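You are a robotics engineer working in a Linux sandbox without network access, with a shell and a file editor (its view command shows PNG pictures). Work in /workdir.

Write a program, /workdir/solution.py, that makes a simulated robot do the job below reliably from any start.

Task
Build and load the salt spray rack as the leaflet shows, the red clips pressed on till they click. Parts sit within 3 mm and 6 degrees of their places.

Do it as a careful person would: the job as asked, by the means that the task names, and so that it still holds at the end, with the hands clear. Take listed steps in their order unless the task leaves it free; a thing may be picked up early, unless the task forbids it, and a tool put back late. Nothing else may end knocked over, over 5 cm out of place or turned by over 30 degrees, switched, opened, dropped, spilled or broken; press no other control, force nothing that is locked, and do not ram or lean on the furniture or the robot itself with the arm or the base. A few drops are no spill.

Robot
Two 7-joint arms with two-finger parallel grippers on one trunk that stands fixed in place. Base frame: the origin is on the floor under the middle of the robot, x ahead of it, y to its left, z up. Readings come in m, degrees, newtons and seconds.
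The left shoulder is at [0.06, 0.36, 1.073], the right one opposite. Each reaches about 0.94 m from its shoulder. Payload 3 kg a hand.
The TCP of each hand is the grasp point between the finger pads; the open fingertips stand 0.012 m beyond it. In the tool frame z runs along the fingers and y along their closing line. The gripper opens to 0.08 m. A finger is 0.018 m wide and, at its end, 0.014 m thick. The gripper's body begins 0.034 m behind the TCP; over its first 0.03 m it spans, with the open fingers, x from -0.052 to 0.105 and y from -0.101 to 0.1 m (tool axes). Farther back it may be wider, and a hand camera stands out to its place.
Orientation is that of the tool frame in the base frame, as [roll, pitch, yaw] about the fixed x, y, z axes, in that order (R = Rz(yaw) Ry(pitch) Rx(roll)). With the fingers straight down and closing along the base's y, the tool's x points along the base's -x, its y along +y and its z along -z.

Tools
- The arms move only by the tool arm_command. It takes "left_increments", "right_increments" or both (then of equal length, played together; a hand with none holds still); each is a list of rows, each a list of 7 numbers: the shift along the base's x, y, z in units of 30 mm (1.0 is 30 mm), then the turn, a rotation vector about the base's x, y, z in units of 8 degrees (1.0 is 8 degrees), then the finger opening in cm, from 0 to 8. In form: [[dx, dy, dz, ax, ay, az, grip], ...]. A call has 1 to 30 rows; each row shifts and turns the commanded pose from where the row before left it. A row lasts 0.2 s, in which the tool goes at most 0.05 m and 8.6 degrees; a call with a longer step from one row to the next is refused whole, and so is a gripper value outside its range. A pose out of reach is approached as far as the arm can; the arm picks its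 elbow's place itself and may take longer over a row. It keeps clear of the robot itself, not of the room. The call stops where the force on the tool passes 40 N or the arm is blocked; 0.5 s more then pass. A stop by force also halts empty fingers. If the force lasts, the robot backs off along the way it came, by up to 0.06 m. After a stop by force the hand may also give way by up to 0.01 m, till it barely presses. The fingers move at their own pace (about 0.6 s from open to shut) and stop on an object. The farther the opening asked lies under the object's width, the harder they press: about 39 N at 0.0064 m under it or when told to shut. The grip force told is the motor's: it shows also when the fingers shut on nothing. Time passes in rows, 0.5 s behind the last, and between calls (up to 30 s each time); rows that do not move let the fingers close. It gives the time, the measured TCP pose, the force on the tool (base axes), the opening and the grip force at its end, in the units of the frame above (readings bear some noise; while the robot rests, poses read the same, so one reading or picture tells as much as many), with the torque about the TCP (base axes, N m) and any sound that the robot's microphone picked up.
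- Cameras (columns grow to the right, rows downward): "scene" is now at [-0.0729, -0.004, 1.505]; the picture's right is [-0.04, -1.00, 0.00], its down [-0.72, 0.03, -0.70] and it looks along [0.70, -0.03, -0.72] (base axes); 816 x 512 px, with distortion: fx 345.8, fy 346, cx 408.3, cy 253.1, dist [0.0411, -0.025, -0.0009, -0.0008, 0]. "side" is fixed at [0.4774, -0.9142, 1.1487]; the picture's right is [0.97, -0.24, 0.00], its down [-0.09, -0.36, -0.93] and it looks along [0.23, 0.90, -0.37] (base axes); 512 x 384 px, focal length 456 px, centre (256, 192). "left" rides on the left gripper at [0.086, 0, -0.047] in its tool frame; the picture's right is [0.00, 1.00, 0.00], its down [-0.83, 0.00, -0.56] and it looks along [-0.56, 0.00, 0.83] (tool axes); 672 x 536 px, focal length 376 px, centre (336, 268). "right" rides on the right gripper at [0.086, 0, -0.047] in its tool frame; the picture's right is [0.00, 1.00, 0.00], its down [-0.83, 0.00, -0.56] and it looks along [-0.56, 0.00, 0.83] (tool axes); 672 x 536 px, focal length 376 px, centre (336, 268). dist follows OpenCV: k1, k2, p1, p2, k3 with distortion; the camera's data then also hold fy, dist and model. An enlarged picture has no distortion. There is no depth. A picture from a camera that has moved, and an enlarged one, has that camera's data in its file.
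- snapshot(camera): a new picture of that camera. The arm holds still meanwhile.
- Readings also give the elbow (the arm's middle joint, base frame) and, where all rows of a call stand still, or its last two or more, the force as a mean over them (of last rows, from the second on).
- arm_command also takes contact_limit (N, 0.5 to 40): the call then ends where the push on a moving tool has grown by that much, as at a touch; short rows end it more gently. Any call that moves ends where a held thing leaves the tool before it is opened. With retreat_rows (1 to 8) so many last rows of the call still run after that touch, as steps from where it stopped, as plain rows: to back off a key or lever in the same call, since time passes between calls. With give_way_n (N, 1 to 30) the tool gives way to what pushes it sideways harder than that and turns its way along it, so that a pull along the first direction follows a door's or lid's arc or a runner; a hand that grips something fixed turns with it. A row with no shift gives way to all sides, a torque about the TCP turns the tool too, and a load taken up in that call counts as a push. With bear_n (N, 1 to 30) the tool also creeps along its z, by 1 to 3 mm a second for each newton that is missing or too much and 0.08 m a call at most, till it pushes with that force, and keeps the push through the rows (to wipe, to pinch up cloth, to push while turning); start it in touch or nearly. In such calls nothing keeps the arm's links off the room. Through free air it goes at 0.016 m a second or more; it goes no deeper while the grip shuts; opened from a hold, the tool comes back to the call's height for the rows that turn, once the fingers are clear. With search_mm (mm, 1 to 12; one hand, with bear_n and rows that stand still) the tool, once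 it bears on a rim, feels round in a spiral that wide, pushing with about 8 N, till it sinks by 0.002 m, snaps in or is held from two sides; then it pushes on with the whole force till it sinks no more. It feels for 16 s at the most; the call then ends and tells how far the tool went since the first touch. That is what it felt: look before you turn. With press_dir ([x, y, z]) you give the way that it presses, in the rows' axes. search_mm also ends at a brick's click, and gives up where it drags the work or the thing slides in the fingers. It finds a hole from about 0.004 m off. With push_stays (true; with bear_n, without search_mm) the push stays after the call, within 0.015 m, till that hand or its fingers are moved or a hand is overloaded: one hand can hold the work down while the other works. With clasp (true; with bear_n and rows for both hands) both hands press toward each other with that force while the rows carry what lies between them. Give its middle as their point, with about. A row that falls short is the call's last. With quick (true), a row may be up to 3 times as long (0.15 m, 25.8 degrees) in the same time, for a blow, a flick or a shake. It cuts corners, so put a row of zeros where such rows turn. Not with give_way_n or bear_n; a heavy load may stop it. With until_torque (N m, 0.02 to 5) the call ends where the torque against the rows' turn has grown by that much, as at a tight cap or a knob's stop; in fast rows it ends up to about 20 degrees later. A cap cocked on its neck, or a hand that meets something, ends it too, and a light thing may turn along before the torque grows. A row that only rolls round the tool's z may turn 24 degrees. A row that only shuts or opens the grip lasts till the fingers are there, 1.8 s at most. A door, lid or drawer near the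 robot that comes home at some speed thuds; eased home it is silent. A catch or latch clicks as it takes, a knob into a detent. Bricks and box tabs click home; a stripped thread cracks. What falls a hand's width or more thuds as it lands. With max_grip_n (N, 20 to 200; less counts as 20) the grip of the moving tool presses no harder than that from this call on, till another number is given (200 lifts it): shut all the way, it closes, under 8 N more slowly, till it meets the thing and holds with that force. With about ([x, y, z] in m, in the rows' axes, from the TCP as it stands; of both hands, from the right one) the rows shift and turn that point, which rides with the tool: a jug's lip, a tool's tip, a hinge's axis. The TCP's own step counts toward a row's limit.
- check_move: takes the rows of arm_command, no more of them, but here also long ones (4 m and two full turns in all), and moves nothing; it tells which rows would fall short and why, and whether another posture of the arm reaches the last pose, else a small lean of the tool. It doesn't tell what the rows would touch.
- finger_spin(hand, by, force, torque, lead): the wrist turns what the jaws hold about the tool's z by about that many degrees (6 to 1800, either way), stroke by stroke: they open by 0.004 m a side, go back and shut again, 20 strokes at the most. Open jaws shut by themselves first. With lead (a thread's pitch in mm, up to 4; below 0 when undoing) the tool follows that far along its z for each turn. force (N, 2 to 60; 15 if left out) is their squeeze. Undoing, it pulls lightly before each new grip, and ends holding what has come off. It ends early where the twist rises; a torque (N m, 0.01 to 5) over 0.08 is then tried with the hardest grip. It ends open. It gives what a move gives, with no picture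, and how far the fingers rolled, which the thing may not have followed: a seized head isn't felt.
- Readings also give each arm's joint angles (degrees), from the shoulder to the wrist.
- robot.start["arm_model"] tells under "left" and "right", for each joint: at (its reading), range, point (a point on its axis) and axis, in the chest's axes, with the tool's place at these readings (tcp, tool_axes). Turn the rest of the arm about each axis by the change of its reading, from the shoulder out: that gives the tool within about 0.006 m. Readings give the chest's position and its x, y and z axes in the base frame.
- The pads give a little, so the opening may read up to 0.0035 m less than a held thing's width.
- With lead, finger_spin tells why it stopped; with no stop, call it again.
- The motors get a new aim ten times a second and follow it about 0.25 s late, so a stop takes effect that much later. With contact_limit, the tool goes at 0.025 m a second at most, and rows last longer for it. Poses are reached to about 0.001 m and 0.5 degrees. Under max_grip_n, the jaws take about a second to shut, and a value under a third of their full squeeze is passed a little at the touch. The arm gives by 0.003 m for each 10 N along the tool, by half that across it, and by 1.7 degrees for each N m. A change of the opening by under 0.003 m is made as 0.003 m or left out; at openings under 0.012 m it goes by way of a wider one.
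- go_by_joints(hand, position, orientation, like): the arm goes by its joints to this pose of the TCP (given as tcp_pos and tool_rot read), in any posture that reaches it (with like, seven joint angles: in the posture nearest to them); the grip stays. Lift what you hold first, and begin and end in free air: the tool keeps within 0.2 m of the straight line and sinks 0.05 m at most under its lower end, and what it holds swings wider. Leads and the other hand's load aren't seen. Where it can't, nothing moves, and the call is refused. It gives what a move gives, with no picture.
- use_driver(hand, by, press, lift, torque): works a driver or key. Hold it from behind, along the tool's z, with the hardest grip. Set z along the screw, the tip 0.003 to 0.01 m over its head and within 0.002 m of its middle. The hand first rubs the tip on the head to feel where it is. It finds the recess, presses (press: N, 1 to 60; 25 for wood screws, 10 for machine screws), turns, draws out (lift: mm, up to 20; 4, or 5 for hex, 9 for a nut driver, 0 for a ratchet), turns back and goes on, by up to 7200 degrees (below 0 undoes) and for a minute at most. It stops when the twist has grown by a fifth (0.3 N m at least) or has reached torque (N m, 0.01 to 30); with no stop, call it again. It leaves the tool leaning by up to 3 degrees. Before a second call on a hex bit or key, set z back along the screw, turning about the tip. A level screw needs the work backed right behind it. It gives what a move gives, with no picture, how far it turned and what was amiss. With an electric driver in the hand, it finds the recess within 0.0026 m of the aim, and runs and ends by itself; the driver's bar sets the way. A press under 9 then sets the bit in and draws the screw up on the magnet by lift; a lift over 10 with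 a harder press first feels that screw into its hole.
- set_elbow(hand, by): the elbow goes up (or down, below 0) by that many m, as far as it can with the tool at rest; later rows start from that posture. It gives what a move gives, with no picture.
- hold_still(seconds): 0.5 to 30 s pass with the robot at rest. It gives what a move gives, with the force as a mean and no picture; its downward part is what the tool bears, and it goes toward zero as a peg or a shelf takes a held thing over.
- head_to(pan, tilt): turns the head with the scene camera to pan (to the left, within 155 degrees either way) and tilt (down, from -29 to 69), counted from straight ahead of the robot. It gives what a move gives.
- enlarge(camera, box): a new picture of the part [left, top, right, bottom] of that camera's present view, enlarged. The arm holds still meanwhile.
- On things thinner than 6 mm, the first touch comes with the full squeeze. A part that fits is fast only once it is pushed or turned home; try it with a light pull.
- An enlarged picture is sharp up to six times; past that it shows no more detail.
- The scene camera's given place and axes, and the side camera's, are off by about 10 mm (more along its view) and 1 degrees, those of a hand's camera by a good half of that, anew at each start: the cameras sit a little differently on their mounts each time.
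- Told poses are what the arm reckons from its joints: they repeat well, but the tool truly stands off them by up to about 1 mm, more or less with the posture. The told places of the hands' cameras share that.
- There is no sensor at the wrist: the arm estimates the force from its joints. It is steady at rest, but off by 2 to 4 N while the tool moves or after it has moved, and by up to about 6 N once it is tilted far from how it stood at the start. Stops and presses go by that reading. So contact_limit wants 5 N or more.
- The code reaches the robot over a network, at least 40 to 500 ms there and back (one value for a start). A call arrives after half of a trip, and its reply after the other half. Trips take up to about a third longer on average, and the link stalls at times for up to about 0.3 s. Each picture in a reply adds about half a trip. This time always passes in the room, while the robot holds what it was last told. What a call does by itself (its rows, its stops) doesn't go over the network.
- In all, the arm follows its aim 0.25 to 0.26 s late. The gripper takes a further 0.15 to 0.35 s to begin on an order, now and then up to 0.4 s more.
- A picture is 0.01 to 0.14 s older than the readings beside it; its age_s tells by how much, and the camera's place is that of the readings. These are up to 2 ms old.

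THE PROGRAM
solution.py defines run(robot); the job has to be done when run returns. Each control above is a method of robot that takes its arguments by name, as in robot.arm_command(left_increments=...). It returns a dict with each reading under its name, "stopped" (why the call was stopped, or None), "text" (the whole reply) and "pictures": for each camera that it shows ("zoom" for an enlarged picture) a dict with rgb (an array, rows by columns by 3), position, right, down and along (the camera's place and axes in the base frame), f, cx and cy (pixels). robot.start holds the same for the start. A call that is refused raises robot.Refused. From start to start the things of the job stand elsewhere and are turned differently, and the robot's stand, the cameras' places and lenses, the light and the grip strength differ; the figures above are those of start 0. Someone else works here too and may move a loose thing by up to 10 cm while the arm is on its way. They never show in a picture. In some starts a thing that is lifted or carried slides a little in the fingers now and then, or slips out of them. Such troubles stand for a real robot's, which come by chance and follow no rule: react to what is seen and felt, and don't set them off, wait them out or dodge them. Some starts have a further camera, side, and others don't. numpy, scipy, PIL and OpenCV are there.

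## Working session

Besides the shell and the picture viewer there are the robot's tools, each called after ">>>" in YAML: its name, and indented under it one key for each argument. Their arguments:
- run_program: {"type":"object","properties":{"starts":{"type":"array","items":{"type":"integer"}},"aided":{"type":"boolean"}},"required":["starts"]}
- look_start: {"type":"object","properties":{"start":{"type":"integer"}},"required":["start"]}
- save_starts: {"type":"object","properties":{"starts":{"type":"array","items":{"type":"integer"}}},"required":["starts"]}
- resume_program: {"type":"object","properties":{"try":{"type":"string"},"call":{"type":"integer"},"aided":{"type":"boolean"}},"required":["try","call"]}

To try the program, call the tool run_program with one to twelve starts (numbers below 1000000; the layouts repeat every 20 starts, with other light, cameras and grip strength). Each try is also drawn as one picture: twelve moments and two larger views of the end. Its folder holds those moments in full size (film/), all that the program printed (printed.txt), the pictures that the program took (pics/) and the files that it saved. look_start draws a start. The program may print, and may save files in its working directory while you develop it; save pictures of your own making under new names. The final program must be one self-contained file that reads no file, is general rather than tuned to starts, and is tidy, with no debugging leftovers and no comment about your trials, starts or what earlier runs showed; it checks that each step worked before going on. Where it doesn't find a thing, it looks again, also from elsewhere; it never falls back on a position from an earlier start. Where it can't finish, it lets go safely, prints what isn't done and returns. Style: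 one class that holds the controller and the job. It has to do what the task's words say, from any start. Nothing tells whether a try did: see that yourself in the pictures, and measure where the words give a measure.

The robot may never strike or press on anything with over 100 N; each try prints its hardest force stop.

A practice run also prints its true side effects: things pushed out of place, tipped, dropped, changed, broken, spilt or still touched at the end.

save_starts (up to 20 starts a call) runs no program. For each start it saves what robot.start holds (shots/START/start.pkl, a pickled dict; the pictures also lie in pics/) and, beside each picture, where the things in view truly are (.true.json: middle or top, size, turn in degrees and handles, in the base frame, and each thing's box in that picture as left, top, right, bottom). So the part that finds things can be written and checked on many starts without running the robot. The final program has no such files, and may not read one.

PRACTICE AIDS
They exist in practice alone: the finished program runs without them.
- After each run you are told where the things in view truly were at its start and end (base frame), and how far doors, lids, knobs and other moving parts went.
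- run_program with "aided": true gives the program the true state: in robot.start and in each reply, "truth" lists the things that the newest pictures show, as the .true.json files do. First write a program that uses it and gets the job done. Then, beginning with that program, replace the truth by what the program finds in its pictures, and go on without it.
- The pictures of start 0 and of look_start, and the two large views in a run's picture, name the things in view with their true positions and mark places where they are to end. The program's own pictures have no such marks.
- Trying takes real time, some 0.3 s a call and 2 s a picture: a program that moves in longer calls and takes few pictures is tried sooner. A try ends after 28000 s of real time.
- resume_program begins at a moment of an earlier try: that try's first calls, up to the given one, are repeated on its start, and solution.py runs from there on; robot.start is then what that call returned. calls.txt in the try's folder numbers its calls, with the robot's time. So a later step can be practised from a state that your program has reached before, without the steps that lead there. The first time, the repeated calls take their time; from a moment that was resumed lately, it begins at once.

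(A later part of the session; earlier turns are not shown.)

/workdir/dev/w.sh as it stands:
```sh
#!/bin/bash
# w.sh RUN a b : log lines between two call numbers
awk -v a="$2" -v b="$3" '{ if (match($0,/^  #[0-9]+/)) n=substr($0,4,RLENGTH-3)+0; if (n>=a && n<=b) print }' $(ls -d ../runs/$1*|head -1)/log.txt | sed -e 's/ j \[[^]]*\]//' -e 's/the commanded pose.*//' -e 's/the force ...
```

View /workdir/tmp/a.png

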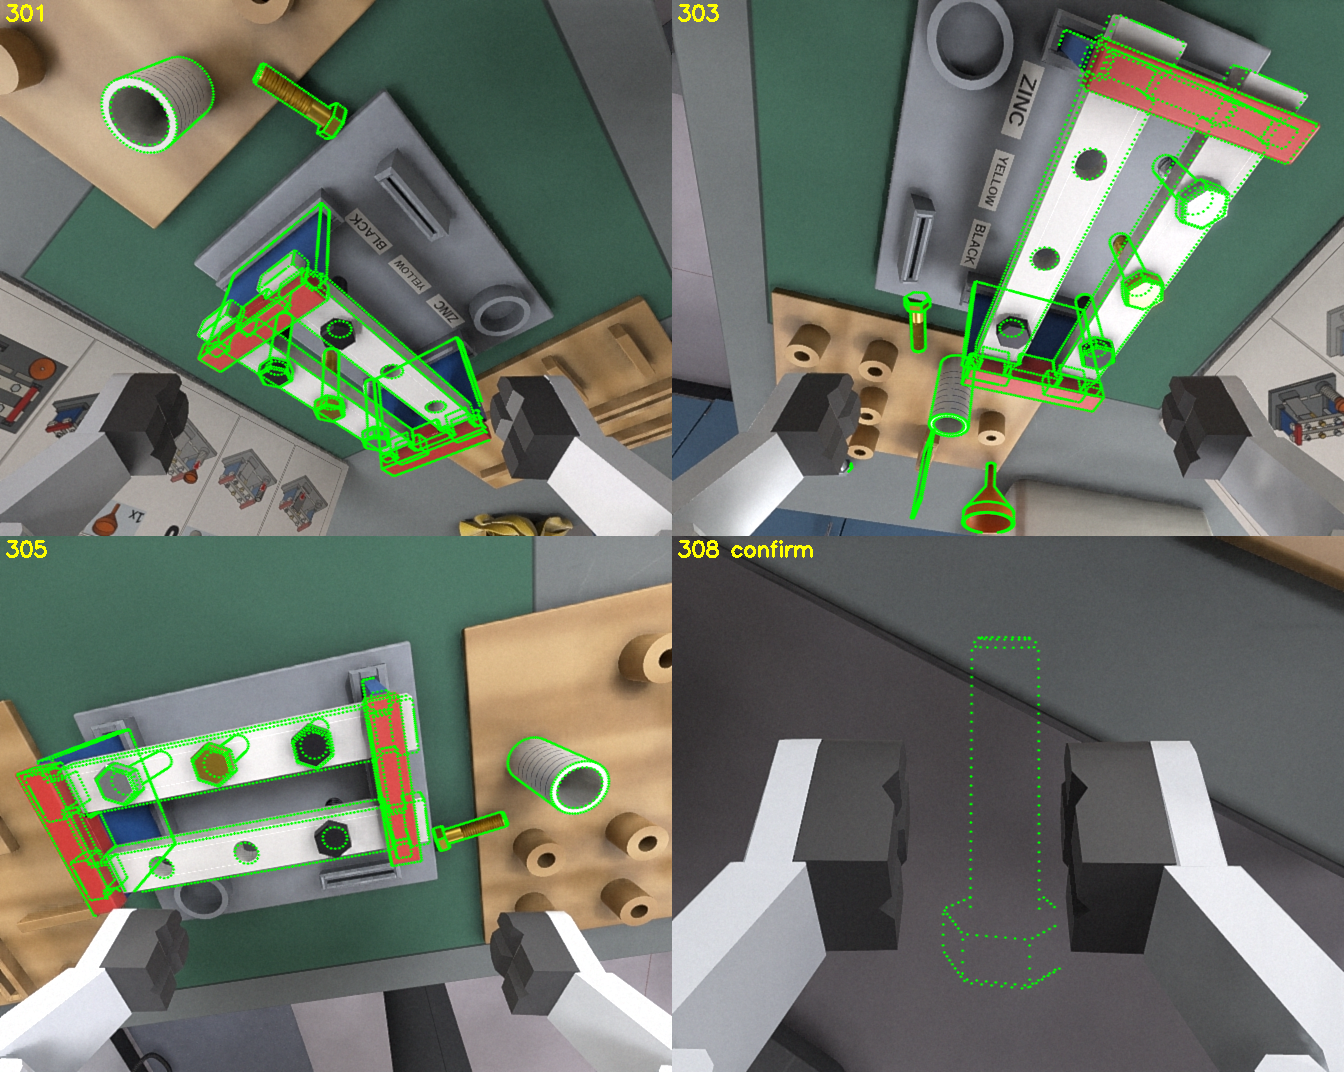

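```bash
cd /workdir/dev; ./w.sh 043_start194 38 175 | grep -v "look [lr] off" | cut -c1-175
```

```text
  #38 124s r n=15  pos [0.4228, -0.4505, 1.0751] F [-0.1, 0.1, -0.9] op 0.0801 gf 0.0 |   
  #39 128s go_by l n=0  pos [0.6301, 0.3604, 1.0127] F [-0.9, -1.1, -1.0] op 0.0801 gf 0.1 |   
  #40 132s l n=14  pos [0.6841, 0.3622, 0.8669] F [-1.6, -1.9, -0.1] op 0.0165 gf 0.0 |   
  #41 134s l n=4  pos [0.684, 0.3625, 0.8525] F [-0.6, 0.5, 1.9] op 0.0165 gf 0.1 |   
   confirm cheek share 0.89 moved [1.5 0.1 0.1] [ 0.8 -0.4 -0.2]
  #43 138s l n=12 cl7 pos [0.6864, 0.3623, 0.8079] F [-1.6, -1.0, 0.6] op 0.0165 gf 0.1 |   
  #44 139s l n=1 {'max_grip_n': 200} pos [0.6862, 0.3623, 0.808] F [-1.4, -1.0, 1.1] op 0.0079 gf 41.1 |   
  #45 142s l n=10  pos [0.6857, 0.3622, 0.8578] F [-0.7, 0.1, -1.5] op 0.0079 gf 41.3 |   
   held cheek share 0.87 moved [-0.8 -0.2  0.4] [-0.4  1.5  0. ]
PUT  seat cost 3.3 lean 18 give 0 lift 0.0 open 16 at [ 0.817 -0.035  0.813]
  #47 144s l n=30  pos [0.7199, 0.3184, 0.8727] F [0.4, 1.2, 0.1] op 0.0 gf 28.9 | stopped in row 5: the held thing left the tool; 
SETBACK #47 the hand was stopped on its way
  #48 146s l n=5  pos [0.7196, 0.3186, 0.9026] F [0.3, -0.3, 0.8] op 0.0 gf 28.1 |   
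CHECKPOINT 48
  #49 150s l n=16  pos [0.6974, 0.251, 0.9325] F [1.2, -1.0, 0.5] op 0.0801 gf 0.1 |   
  #51 154s l n=15  pos [0.6516, 0.3419, 0.9322] F [0.5, -2.7, 0.6] op 0.0801 gf 0.0 |   
  #53 160s l n=19  pos [0.7742, 0.3661, 0.932] F [-1.3, -0.9, 0.2] op 0.0801 gf 0.1 |   
   recheck frame board share 0.63 moved [ 0.4 -0.2  0.7] [-0.2 -0.   0. ]
   recheck bar share 0.58 moved [ 1.  -1.4  0.7] [-0.1  0.  -0.3]
   recheck bar share 0.45 moved [1.8 0.6 0.2] [-0.  -0.  -0.1]
TAKE left cheek cost 1.6 lean 30 give 0 lift 0.0 open 16 at [0.679 0.427 0.809]
  #55 169s l n=25  pos [0.6803, 0.4256, 0.8576] F [-1.9, 0.5, -0.3] op 0.0163 gf 0.0 |   
  #56 171s l n=3  pos [0.6795, 0.4263, 0.853] F [-1.3, -0.5, 0.9] op 0.0163 gf 0.1 |   
   confirm cheek share 0.90 moved [ 0.6 -0.2 -0. ] [-0.1  0.2 -0.1]
  #58 174s l n=12 cl7 pos [0.6794, 0.4269, 0.8086] F [-0.7, -0.8, 1.5] op 0.0163 gf 0.1 |   
  #59 176s l n=1 {'max_grip_n': 200} pos [0.6793, 0.4266, 0.8088] F [0.1, -1.4, -0.6] op 0.0079 gf 41.3 |   
  #60 179s l n=10  pos [0.6797, 0.4271, 0.8588] F [-0.2, -1.5, -2.6] op 0.0079 gf 40.6 |   
   held cheek share 0.84 moved [-0.1 -0.   0.4] [-0.1  0.3 -0. ]
PUT  seat cost 0.9 lean 30 give 0 lift 0.0 open 16 at [ 0.818 -0.035  0.813]
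  #62 181s l n=30  pos [0.731, 0.3828, 0.8758] F [0.0, -0.3, 0.3] op 0.0 gf 30.7 | stopped in row 5: the held thing left the tool; 
SETBACK #62 the hand was stopped on its way
  #63 183s l n=5  pos [0.7305, 0.3826, 0.906] F [-0.1, -1.1, -2.7] op 0.0 gf 30.5 |   
CHECKPOINT 63
  #64 187s l n=14  pos [0.7511, 0.3057, 0.9284] F [-0.3, -0.5, 0.9] op 0.0801 gf 0.1 |   
  #66 191s l n=14  pos [0.6602, 0.3855, 0.9318] F [-0.3, -2.4, -0.3] op 0.0801 gf 0.0 |   
  #68 196s l n=19  pos [0.7689, 0.4431, 0.932] F [0.5, -1.5, 1.1] op 0.0801 gf 0.1 |   
   recheck frame board share 0.68 moved [-0.2  0.1  0.4] [0.  0.  0.1]
   recheck bar share 0.57 moved [ 0.8 -0.2  0.8] [-0.1  0.  -0. ]
TAKE left cheek cost 14.0 lean 48 give 0 lift 0.0 open 38 at [0.703 0.265 0.777]
  #70 206s l n=15  pos [0.7025, 0.2653, 0.8387] F [0.3, 1.4, -0.4] op 0.0385 gf 0.1 |   
  #71 207s l n=4  pos [0.7026, 0.2654, 0.8211] F [-0.7, -0.1, 0.7] op 0.0385 gf 0.1 |   
   confirm cheek share 0.92 moved [ 0.1 -1.5 -0.2] [0.  0.1 0.3]
  #73 211s l n=12 cl7 pos [0.704, 0.2636, 0.7843] F [-2.5, -1.2, 0.8] op 0.0385 gf 0.1 | stopped in row 11: contact; 
SETBACK #73 the fingers met something beside the cheek
  #74 213s l n=5  pos [0.7036, 0.2638, 0.8146] F [-0.8, -1.5, -2.6] op 0.0385 gf 0.0 |   
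CHECKPOINT 74
  #75 218s l n=21  pos [0.7699, 0.3496, 0.9317] F [-0.2, -1.3, -1.4] op 0.0801 gf 0.0 |   
  #77 222s l n=15  pos [0.6885, 0.4082, 0.9317] F [1.0, 0.0, 2.2] op 0.0801 gf 0.1 |   
  #79 228s l n=19  pos [0.6443, 0.2919, 0.9325] F [1.9, -1.0, -0.2] op 0.0801 gf 0.1 |   
   recheck frame board share 0.65 moved [ 0.2 -0.1  0.2] [0. 0. 0.]
TAKE left cheek cost 12.5 lean 29 give 0 lift 0.0 open 38 at [0.705 0.348 0.784]
  #81 239s l n=23  pos [0.7052, 0.3492, 0.8258] F [-0.6, -1.0, 0.8] op 0.0381 gf 0.0 |   
  #82 240s l n=3  pos [0.7046, 0.3479, 0.8141] F [-1.4, 0.2, 2.5] op 0.0381 gf 0.0 |   
   confirm cheek share 0.96 moved [-0.1 -0.8 -1. ] [ 0.1 -0.1 -0.1]
  #84 243s l n=8 cl7 pos [0.7045, 0.348, 0.7827] F [-2.4, -1.5, 0.4] op 0.0381 gf 0.1 |   
  #85 244s l n=1 {'max_grip_n': 200} pos [0.7046, 0.3479, 0.7828] F [-2.7, -0.5, 0.7] op 0.0343 gf 40.8 |   
  #86 247s l n=10  pos [0.7041, 0.3485, 0.8333] F [0.6, -1.6, -1.7] op 0.0343 gf 41.4 |   
   held cheek share 0.96 moved [0.2 0.1 0.8] [-0.2 -0.2 -0.1]
PUT  seat cost 2.0 lean 45 give 0 lift 0.0 open 38 at [0.818 0.145 0.826]
  #88 251s l n=13  pos [0.8187, 0.1453, 0.8831] F [0.8, -0.9, -2.4] op 0.0341 gf 41.2 |   
  #89 253s l n=5  pos [0.8182, 0.146, 0.8562] F [0.4, -2.3, 0.2] op 0.0341 gf 41.2 |   
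   held cheek share 0.96 moved [-0.1 -0.9 -6.8] [-2.   0.1 -0.4]
SETBACK #90 the cheek slid in the fingers
  #91 256s l n=5  pos [0.8181, 0.1461, 0.886] F [0.2, -2.0, -3.9] op 0.0341 gf 40.9 |   
PUT  seat cost 10.8 lean 43 give 0 lift 0.0 open 38 at [0.818 0.145 0.833]
  #92 258s l n=4  pos [0.8179, 0.1449, 0.8893] F [2.3, -1.6, -1.0] op 0.0341 gf 40.6 |   
  #93 259s l n=5  pos [0.8184, 0.1447, 0.8629] F [0.3, -4.3, -0.8] op 0.0341 gf 40.9 |   
   held cheek share 0.96 moved [-0.  -0.2  0.1] [1.2 0.  0. ]
   base base share 0.80 moved [ 0.1 -0.   1.2] [ 0.1 -0.  -0. ]
  #95 262s l n=5  pos [0.8183, 0.1456, 0.8557] F [-0.7, -2.9, -2.3] op 0.0341 gf 40.7 |   
  #96 264s l n=10 cl10 pos [0.8182, 0.1456, 0.8353] F [0.0, -3.5, 2.0] op 0.0341 gf 41.0 |   
   inserted short 1.2 miss [-0.1  0.1 -1.2] [ 0.1 -0.  -0.1]
  #97 266s l n=2  pos [0.8181, 0.1457, 0.8353] F [-0.1, -3.7, 0.5] op 0.0341 gf 40.6 |   
  #98 267s l n=1  pos [0.8181, 0.1457, 0.8353] F [-0.2, -3.5, -0.2] op 0.0381 gf 0.1 |   
  #99 269s l n=4  pos [0.8181, 0.1452, 0.8654] F [0.9, -3.1, -3.1] op 0.0381 gf 0.1 |   
   base base share 0.80 moved [-0.1  0.2  0.2] [ 0. -0. -0.]
   sits cheek share 0.93 moved [-0.1 -0.3  0.5] [-0.  -0.  -0.3]
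CHECKPOINT 100
TAKE left cheek cost 31.1 lean 2 give 0 lift 0.0 open 80 at [0.701 0.301 0.776]
  #101 275s l n=21  pos [0.7007, 0.3014, 0.8223] F [1.0, -0.6, -1.1] op 0.0801 gf 0.1 |   
  #102 277s l n=3  pos [0.7, 0.3006, 0.8105] F [-0.3, -1.3, 1.3] op 0.0801 gf 0.1 |   
   confirm cheek share 0.96 moved [ 1.2 -0.7 -0.2] [-0.6  0.3 -0.3]
  #104 280s l n=9 cl7 pos [0.7022, 0.3006, 0.7751] F [0.3, -0.5, 0.5] op 0.0801 gf 0.0 |   
  #105 282s l n=1 {'max_grip_n': 200} pos [0.7023, 0.3005, 0.7752] F [0.2, -0.5, 0.6] op 0.0741 gf 41.1 |   
  #106 285s l n=10  pos [0.7015, 0.3007, 0.8247] F [0.5, -1.7, -1.1] op 0.0741 gf 40.2 |   
   held cheek share 0.91 moved [ 0.2 -0.  -0.1] [-0.3  0.3  0.2]
PUT  park cost 27.3 lean 15 give 0 lift 0.9 open 80 at [0.641 0.09  0.755]
  #108 290s l n=17  pos [0.6401, 0.0898, 0.8242] F [1.0, -1.8, -1.5] op 0.0741 gf 40.9 |   
  #109 292s l n=6  pos [0.6407, 0.0897, 0.7749] F [1.3, -0.2, -0.9] op 0.0741 gf 41.1 |   
   held cheek share 0.95 moved [0.2 0.3 0.2] [-0.  -0.4  0.1]
  #111 296s l n=10 cl6 pos [0.6396, 0.0895, 0.755] F [0.7, -1.6, 1.2] op 0.0741 gf 40.7 | stopped in row 10: contact; 
  #112 297s l n=1  pos [0.6396, 0.0895, 0.755] F [0.6, -1.9, 1.2] op 0.0801 gf 0.0 |   
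  #113 299s l n=4  pos [0.6395, 0.0897, 0.785] F [0.2, 1.0, -2.5] op 0.0801 gf 0.1 |   
CHECKPOINT 113
TAKE right cheek cost 13.6 lean 45 give 0 lift 0.1 open 38 at [0.604 0.091 0.756]
  #114 305s l n=22  pos [0.4192, 0.4509, 1.0728] F [1.3, -1.6, -1.4] op 0.0801 gf 0.1 |   
  #115 307s go_by r n=0  pos [0.6304, -0.3599, 1.0126] F [0.4, -0.2, 1.0] op 0.0801 gf 0.0 |   
  #116 314s r n=30  pos [0.6129, -0.0062, 0.8423] F [1.1, -0.7, 0.3] op 0.0378 gf 0.0 |   
  #117 318s r n=12  pos [0.6074, 0.0901, 0.8292] F [-1.0, 0.3, -0.2] op 0.0378 gf 0.2 |   
  #118 320s r n=6  pos [0.6056, 0.0906, 0.7874] F [-0.3, -0.7, 0.2] op 0.0378 gf 0.0 |   
   confirm cheek share 0.96 moved [0.4 0.8 0.5] [-0.1  0.4  0.1]
  #120 323s r n=9 cl7 pos [0.6018, 0.0914, 0.7555] F [-1.5, 0.5, 0.3] op 0.0378 gf 0.0 |   
  #121 324s r n=1 {'max_grip_n': 200} pos [0.6018, 0.0914, 0.7557] F [-2.0, 0.7, 0.2] op 0.0341 gf 40.8 |   
  #122 327s r n=10  pos [0.6017, 0.0918, 0.8052] F [-0.7, 0.4, -2.3] op 0.0341 gf 41.1 |   
   held cheek share 0.96 moved [0.3 0.1 0.5] [ 0.4 -0.1  0.1]
PUT  seat cost 2.3 lean 45 give 0 lift 0.0 open 38 at [ 0.818 -0.047  0.828]
  #124 334s r n=30  pos [0.8154, -0.0461, 0.8864] F [0.3, 0.4, -1.1] op 0.0341 gf 41.1 |   
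  #125 336s r n=5  pos [0.8155, -0.0462, 0.8547] F [0.2, -0.4, 0.4] op 0.0341 gf 41.2 |   
   held cheek share 0.96 moved [-0.1  0.8 -0.1] [0.1 0.  0.2]
   base base share 0.45 moved [ 0.  -1.3 -0. ] [ 0.  0. -0.]
  #127 342s r n=23  pos [0.7792, 0.0476, 0.9798] F [-0.5, 0.2, -1.9] op 0.0341 gf 40.9 |   
  #129 348s r n=22  pos [0.7549, -0.0462, 0.9545] F [1.2, -0.1, -0.5] op 0.0341 gf 41.4 |   
  #131 353s r n=15  pos [0.6971, 0.0839, 0.9565] F [-0.3, -0.8, -1.1] op 0.0341 gf 41.2 |   
SETBACK #132 the base is not where it was
  #133 356s r n=5  pos [0.6966, 0.0837, 0.9863] F [-0.3, -0.4, -0.7] op 0.0341 gf 39.8 |   
PUT  seat cost 2.2 lean 45 give 0 lift 0.0 open 38 at [ 0.817 -0.047  0.828]
  #134 361s r n=23  pos [0.8208, -0.0469, 0.8867] F [0.1, -0.9, -0.1] op 0.0341 gf 40.8 |   
  #135 363s r n=5  pos [0.8202, -0.0468, 0.8592] F [-0.3, 0.1, 0.6] op 0.0341 gf 41.2 |   
   held cheek share 0.96 moved [-0.2  1.3 -2.6] [1.1 0.1 0.1]
   base base share 0.80 moved [ 1.5 -4.5 -0.9] [0.  0.  0.6]
  #137 365s r n=5  pos [0.8197, -0.0504, 0.8546] F [0.2, -0.5, -0.4] op 0.0341 gf 41.0 |   
  #138 367s r n=10 cl10 pos [0.8197, -0.0494, 0.8483] F [0.2, -1.0, 0.7] op 0.0341 gf 41.1 | stopped in row 6: contact; 
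   inserted short 15.5 miss [  0.2  -0.9 -15.5] [ 0.2  0.1 -0.1]
  #139 369s r n=8 cl10 pos [0.82, -0.0505, 0.8483] F [0.3, -0.3, -0.2] op 0.0341 gf 41.0 | stopped in row 4: contact; 
   inserted short 15.5 miss [ -0.3   1.1 -15.5] [ 0.2  0.1 -0.1]
  #140 386s r n=2 {'bear_n': 9, 'search_mm': 6, 'press_dir': [-6.276205775782438e-05, 0.001650748851187923, -0.9999986355436465]} pos [0.8228, -0.0469, 0.8469] F [-2.4, -2.5, 
   inserted short 14.1 miss [ -2.9  -3.4 -14.1] [-0.3 -0.  -2.4]
  #141 389s r n=7  pos [0.8222, -0.047, 0.8697] F [0.6, -0.1, -1.2] op 0.0341 gf 41.3 |   
SETBACK #141 the cheek did not go in
  #142 390s r n=5  pos [0.8221, -0.0462, 0.8999] F [-0.3, 0.0, -0.9] op 0.0341 gf 41.4 |   
PUT  seat cost 10.7 lean 44 give 0 lift 0.0 open 38 at [ 0.819 -0.051  0.83 ]
  #143 392s r n=5  pos [0.8209, -0.0508, 0.8884] F [-0.1, -1.0, 0.3] op 0.0341 gf 41.3 |   
  #144 394s r n=5  pos [0.8194, -0.0506, 0.8617] F [0.0, 0.1, -0.4] op 0.0341 gf 41.1 |   
   held cheek share 0.95 moved [-0.1 -1.6  0.5] [-2.   0.1  0.1]
   base base share 0.79 moved [ 0.1 -0.   0. ] [-0.  0.  0.]
  #146 397s r n=6  pos [0.8194, -0.0501, 0.853] F [0.2, 0.7, -0.2] op 0.0341 gf 41.3 |   
  #147 399s r n=10 cl10 pos [0.8211, -0.0499, 0.8469] F [0.4, -0.4, 0.1] op 0.0341 gf 40.4 | stopped in row 7: contact; 
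   inserted short 14.7 miss [ -1.2  -0.2 -14.8] [-0.1 -0.  -0.4]
  #148 400s r n=7 cl10 pos [0.8211, -0.0506, 0.8469] F [0.6, -0.3, 0.7] op 0.0341 gf 41.3 | stopped in row 4: contact; 
   inserted short 14.8 miss [ -0.    0.7 -14.7] [-0.1 -0.  -0.4]
  #149 418s r n=2 {'bear_n': 9, 'search_mm': 6, 'press_dir': [-0.0002569018890228022, 0.0021458513187164762, -0.9999976646590419]} pos [0.827, -0.0524, 0.8456] F [-0.4, 1.2, 7
   inserted short 13.5 miss [ -7.1   2.3 -13.5] [-0.5  0.1 -0.6]
  #150 420s r n=7  pos [0.8266, -0.0535, 0.8681] F [0.3, -0.3, -1.1] op 0.0341 gf 41.0 |   
SETBACK #150 the cheek did not go in
  #151 422s r n=5  pos [0.8271, -0.0536, 0.8983] F [-0.9, -0.8, -1.4] op 0.0341 gf 40.8 |   
PUT  park cost 14.2 lean 46 give 0 lift 0.0 open 38 at [ 0.73  -0.366  0.814]
  #152 427s r n=15  pos [0.7303, -0.3643, 0.9032] F [0.6, -0.1, -0.6] op 0.0341 gf 41.0 |   
  #153 429s r n=8  pos [0.7314, -0.365, 0.8375] F [-0.3, -0.7, 0.9] op 0.0341 gf 41.1 |   
   held cheek share 0.86 moved [ 0.   0.  -0.2] [-0.1  0.1  0.5]
  #155 432s r n=9 cl6 pos [0.731, -0.3653, 0.8184] F [0.5, 0.3, -0.2] op 0.0341 gf 41.0 |   
  #156 434s r n=1  pos [0.731, -0.3653, 0.8187] F [0.4, 0.2, 0.4] op 0.0381 gf 0.1 |   
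  #157 436s r n=4  pos [0.7301, -0.3649, 0.8483] F [0.2, -0.1, -0.1] op 0.0381 gf 0.1 |   
CHECKPOINT 157
TAKE right cheek cost 0.7 lean 20 give 0 lift 0.0 open 16 at [ 0.729 -0.353  0.799]
  #158 441s r n=21  pos [0.7305, -0.3518, 0.852] F [0.0, 0.3, -0.8] op 0.0161 gf 0.1 |   
  #159 442s r n=3  pos [0.7295, -0.3522, 0.8456] F [-0.6, -0.3, -0.8] op 0.0161 gf 0.0 |   
   confirm cheek share 0.96 moved [-0.9 -0.7 -0.6] [-0.1 -0.3  0. ]
  #161 446s r n=12 cl7 pos [0.7315, -0.3534, 0.8005] F [0.3, -0.6, 0.1] op 0.0161 gf 0.1 |   
  #162 448s r n=1 {'max_grip_n': 200} pos [0.7315, -0.3534, 0.8006] F [0.4, -0.4, -0.3] op 0.0079 gf 40.8 |   
  #163 450s r n=10  pos [0.731, -0.3538, 0.851] F [0.4, -0.1, -2.7] op 0.0079 gf 41.2 |   
   held cheek share 0.94 moved [-0.1 -0.   0. ] [ 0.1  0.1 -0.1]
PUT  seat cost 0.4 lean 20 give 0 lift 0.0 open 16 at [ 0.819 -0.038  0.813]
  #165 455s r n=15  pos [0.8223, -0.038, 0.8713] F [-0.2, -0.3, -1.2] op 0.0079 gf 40.2 |   
  #166 457s r n=5  pos [0.8217, -0.0382, 0.8447] F [-0.1, -0.7, -0.7] op 0.0079 gf 40.9 |   
   held cheek share 0.94 moved [ 0.2  0.  -0.2] [ 0.   0.3 -0. ]
   base base share 0.85 moved [-4.1  3.3 -1.5] [ 0.1 -0.   0.1]
  #168 459s r n=7  pos [0.8172, -0.0343, 0.8353] F [0.5, -1.0, -1.1] op 0.0079 gf 40.9 |   
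  #169 462s r n=10 cl10 pos [0.8173, -0.0347, 0.815] F [2.6, 0.5, 1.9] op 0.0079 gf 40.9 |   
   inserted short 0.6 miss [ 0.2  0.1 -0.6] [0.2 0.2 0.1]
  #170 464s r n=1  pos [0.817, -0.0346, 0.8145] F [-0.2, 0.5, 1.2] op 0.0161 gf 0.1 |   
  #171 466s r n=5  pos [0.8166, -0.0346, 0.8595] F [0.1, -0.1, -0.1] op 0.0161 gf 0.1 |   
   base base share 0.77 moved [ 0.4  0.2 -0.3] [ 0.  -0.   0.1]
   sits cheek share 0.92 moved [ 0.2 -0.1  0. ] [-0.1  0.  -0. ]
CHECKPOINT 172
TAKE left bar cost 6.3 lean 30 give 0 lift 0.3 open 34 at [0.791 0.398 0.773]
  #173 472s r n=24  pos [0.423, -0.4507, 1.0748] F [1.3, -0.1, 0.7] op 0.0161 gf 0.0 |   
  #174 475s go_by l n=0  pos [0.629, 0.3607, 1.0128] F [0.5, -0.9, -1.1] op 0.0801 gf 0.1 |   
  #175 482s l n=27  pos [0.7929, 0.3976, 0.8263] F [0.6, -1.2, -0.8] op 0.0341 gf 0.0 |   
```

```bash
cd /workdir/dev; ./w.sh 043_start194 290 345 | grep -v "look [lr] off" | cut -c1-175 | grep -v "^  #[0-9]* [0-9]*s [lr] n=[0-9]*  pos.*|   $"; ./w.sh 043_start194 435 450 | grep "base\|held\|PUT\|SETB";  ./w.sh 043_start194 510 530 | grep "base\|held\|PUT\|SETB"; OMP_NUM_THREADS=1 python ov.py 043_start194 126 136 298 445
```

```text
  #290 794s l n=18 cl7 pos [0.6571, 0.1204, 0.7844] F [0.6, -1.2, 0.4] op 0.0233 gf 0.0 |   
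  #291 796s l n=1 {'max_grip_n': 200} pos [0.6571, 0.1203, 0.7845] F [0.4, -1.2, 0.6] op 0.0156 gf 41.1 |   
   held clip share 0.82 moved [ 0.  -0.1  0.5] [ 0.2 -0.2 -0.4]
PUT  seat cost 1.6 lean 40 give 0 lift 0.0 open 24 at [ 0.817 -0.035  0.837]
   held clip share 0.74 moved [-0.1 -0.1  0.1] [-0.5 -0.6 -0.1]
   base base share 0.87 moved [3.7 0.  0.2] [-0.  0. -0.]
   host cheek share 0.86 moved [-0.7  0.1  0. ] [ 0.1 -0.2 -0. ]
  #298 811s l n=7 cl10 pos [0.8193, -0.0363, 0.8414] F [-1.6, -1.5, 5.6] op 0.0156 gf 40.4 |   
   inserted short 4.8 miss [ 0.8  1.  -4.8] [0.2 0.1 0. ]
SETBACK #299 the clip did not go in
PUT  seat cost 12.0 lean 39 give 0 lift 0.0 open 24 at [ 0.82  -0.035  0.837]
   held clip share 0.84 moved [0.1 0.  0. ] [ 0.1 -0.   0.3]
   base base share 0.77 moved [ 0.9 -0.2 -0. ] [-0. -0. -0.]
   host cheek share 0.85 moved [-0.7  0.   0. ] [-0.2 -0.2  0. ]
  #305 826s l n=7 cl10 pos [0.819, -0.0368, 0.8414] F [-2.6, -1.1, 7.2] op 0.0156 gf 40.8 |   
   inserted short 4.7 miss [ 0.9  1.4 -4.7] [0.  0.3 0.1]
SETBACK #306 the clip did not go in
PUT  seat cost 21.0 lean 39 give 0 lift 0.0 open 24 at [ 0.82  -0.035  0.837]
   held clip share 0.82 moved [-0.   0.1  0. ] [0.1 0.  0.1]
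   base base share 0.87 moved [-0.9 -0.1  0.2] [ 0.  -0.1  0. ]
   host cheek share 0.84 moved [-0.9 -0.  -0. ] [ 0.2 -0.2 -0. ]
  #312 842s l n=7 cl10 pos [0.8175, -0.037, 0.8413] F [1.5, -1.3, 4.4] op 0.0156 gf 40.6 |   
   inserted short 4.2 miss [-0.2  0.9 -4.2] [-0.   0.2 -0.1]
  #313 845s l n=22 cl30 pos [0.8184, -0.0378, 0.8398] F [0.7, 0.7, 3.8] op 0.0154 gf 41.5 | stopped in row 14: contact; 
   base base share 0.79 moved [-0.5 -0.9 -0.3] [ 0.1 -0.1  0. ]
CHECKPOINT 316
TAKE left clip cost 20.1 lean 46 give 0 lift 4.0 open 28 at [0.624 0.252 0.768]
   confirm clip share 0.23 moved [ 0.5 -1.3 -0. ] [ 0.1 -0.   0.5]
SETBACK #319 the clip is not where it was
CHECKPOINT 320
   recheck frame board share 0.57 moved [-0.1 -0.3  0.6] [-0.2  0.1 -0. ]
TAKE left clip cost 24.5 lean 40 give 4 lift 4.4 open 19 at [0.608 0.243 0.762]
   confirm clip share 0.94 moved [-0.3 -0.5  0.2] [-0.1  0.8  0.1]
  #336 906s l n=8 cl7 pos [0.6075, 0.2423, 0.764] F [0.0, -0.5, 2.3] op 0.0189 gf 0.0 | stopped in row 8: contact; 
  #337 908s l n=1 {'max_grip_n': 200} pos [0.6075, 0.2424, 0.764] F [-0.1, -0.1, 2.7] op 0.0099 gf 40.8 |   
  #338 910s l n=10  pos [0.6071, 0.2423, 0.7995] F [0.3, -2.2, -1.6] op 0.0 gf 31.5 | stopped in row 7: the held thing left the tool; 
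SETBACK #338 the clip did not come up
CHECKPOINT 339
   recheck specimen board share 0.77 moved [ 1.6  0.3 -0. ] [-0.   0.   0.6]
   recheck frame board share 0.56 moved [ 0.1 -0.5  0.5] [-0.2  0.1 -0.1]
   held yellow bolt share 0.85 moved [-0.5  0.2  1.1] [0.5 0.3 0.1]
PUT  seat cost 2.8 lean 15 give 0 lift 6.5 open 26 at [0.791 0.049 0.841]
   held yellow bolt share 0.69 moved [-0.2 -0.   0.1] [-0.5  0.2 -0.1]
   base base share 0.29 moved [-0.6  0.7 -0.6] [0. 0. 0.]
SETBACK #446 the base is not where it was
PUT  seat cost 2.8 lean 15 give 0 lift 6.6 open 26 at [0.795 0.05  0.844]
   held yellow bolt share 0.87 moved [-0.2 -0.   0. ] [-0.1 -0.2 -0.1]
   base base share 0.57 moved [-0.3  0.2  0.2] [ 0.1 -0.  -0.1]
   held zinc bolt share 0.83 moved [-0.1 -0.  -0. ] [ 0.2 -0.2  0.6]
PUT  seat cost 2.6 lean 20 give 0 lift 5.0 open 26 at [0.842 0.1   0.843]
   held zinc bolt share 0.82 moved [ 0.4 -0.1 -0. ] [ 0.2 -0.6  0.3]
   base base share 0.48 moved [2.5 0.4 0.4] [ 0.1 -0.  -0.1]
SETBACK #521 the base is not where it was
PUT  seat cost 2.8 lean 20 give 0 lift 4.9 open 26 at [0.845 0.101 0.843]
   held zinc bolt share 0.76 moved [-0.  0. -0.] [ 0.  -0.  -0.1]
   base base share 0.57 moved [-0.3 -0.7  0.4] [ 0.1 -0.  -0.1]
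   base base share 0.68 moved [0.2 0.2 0.5] [ 0.1 -0.  -0. ]
```

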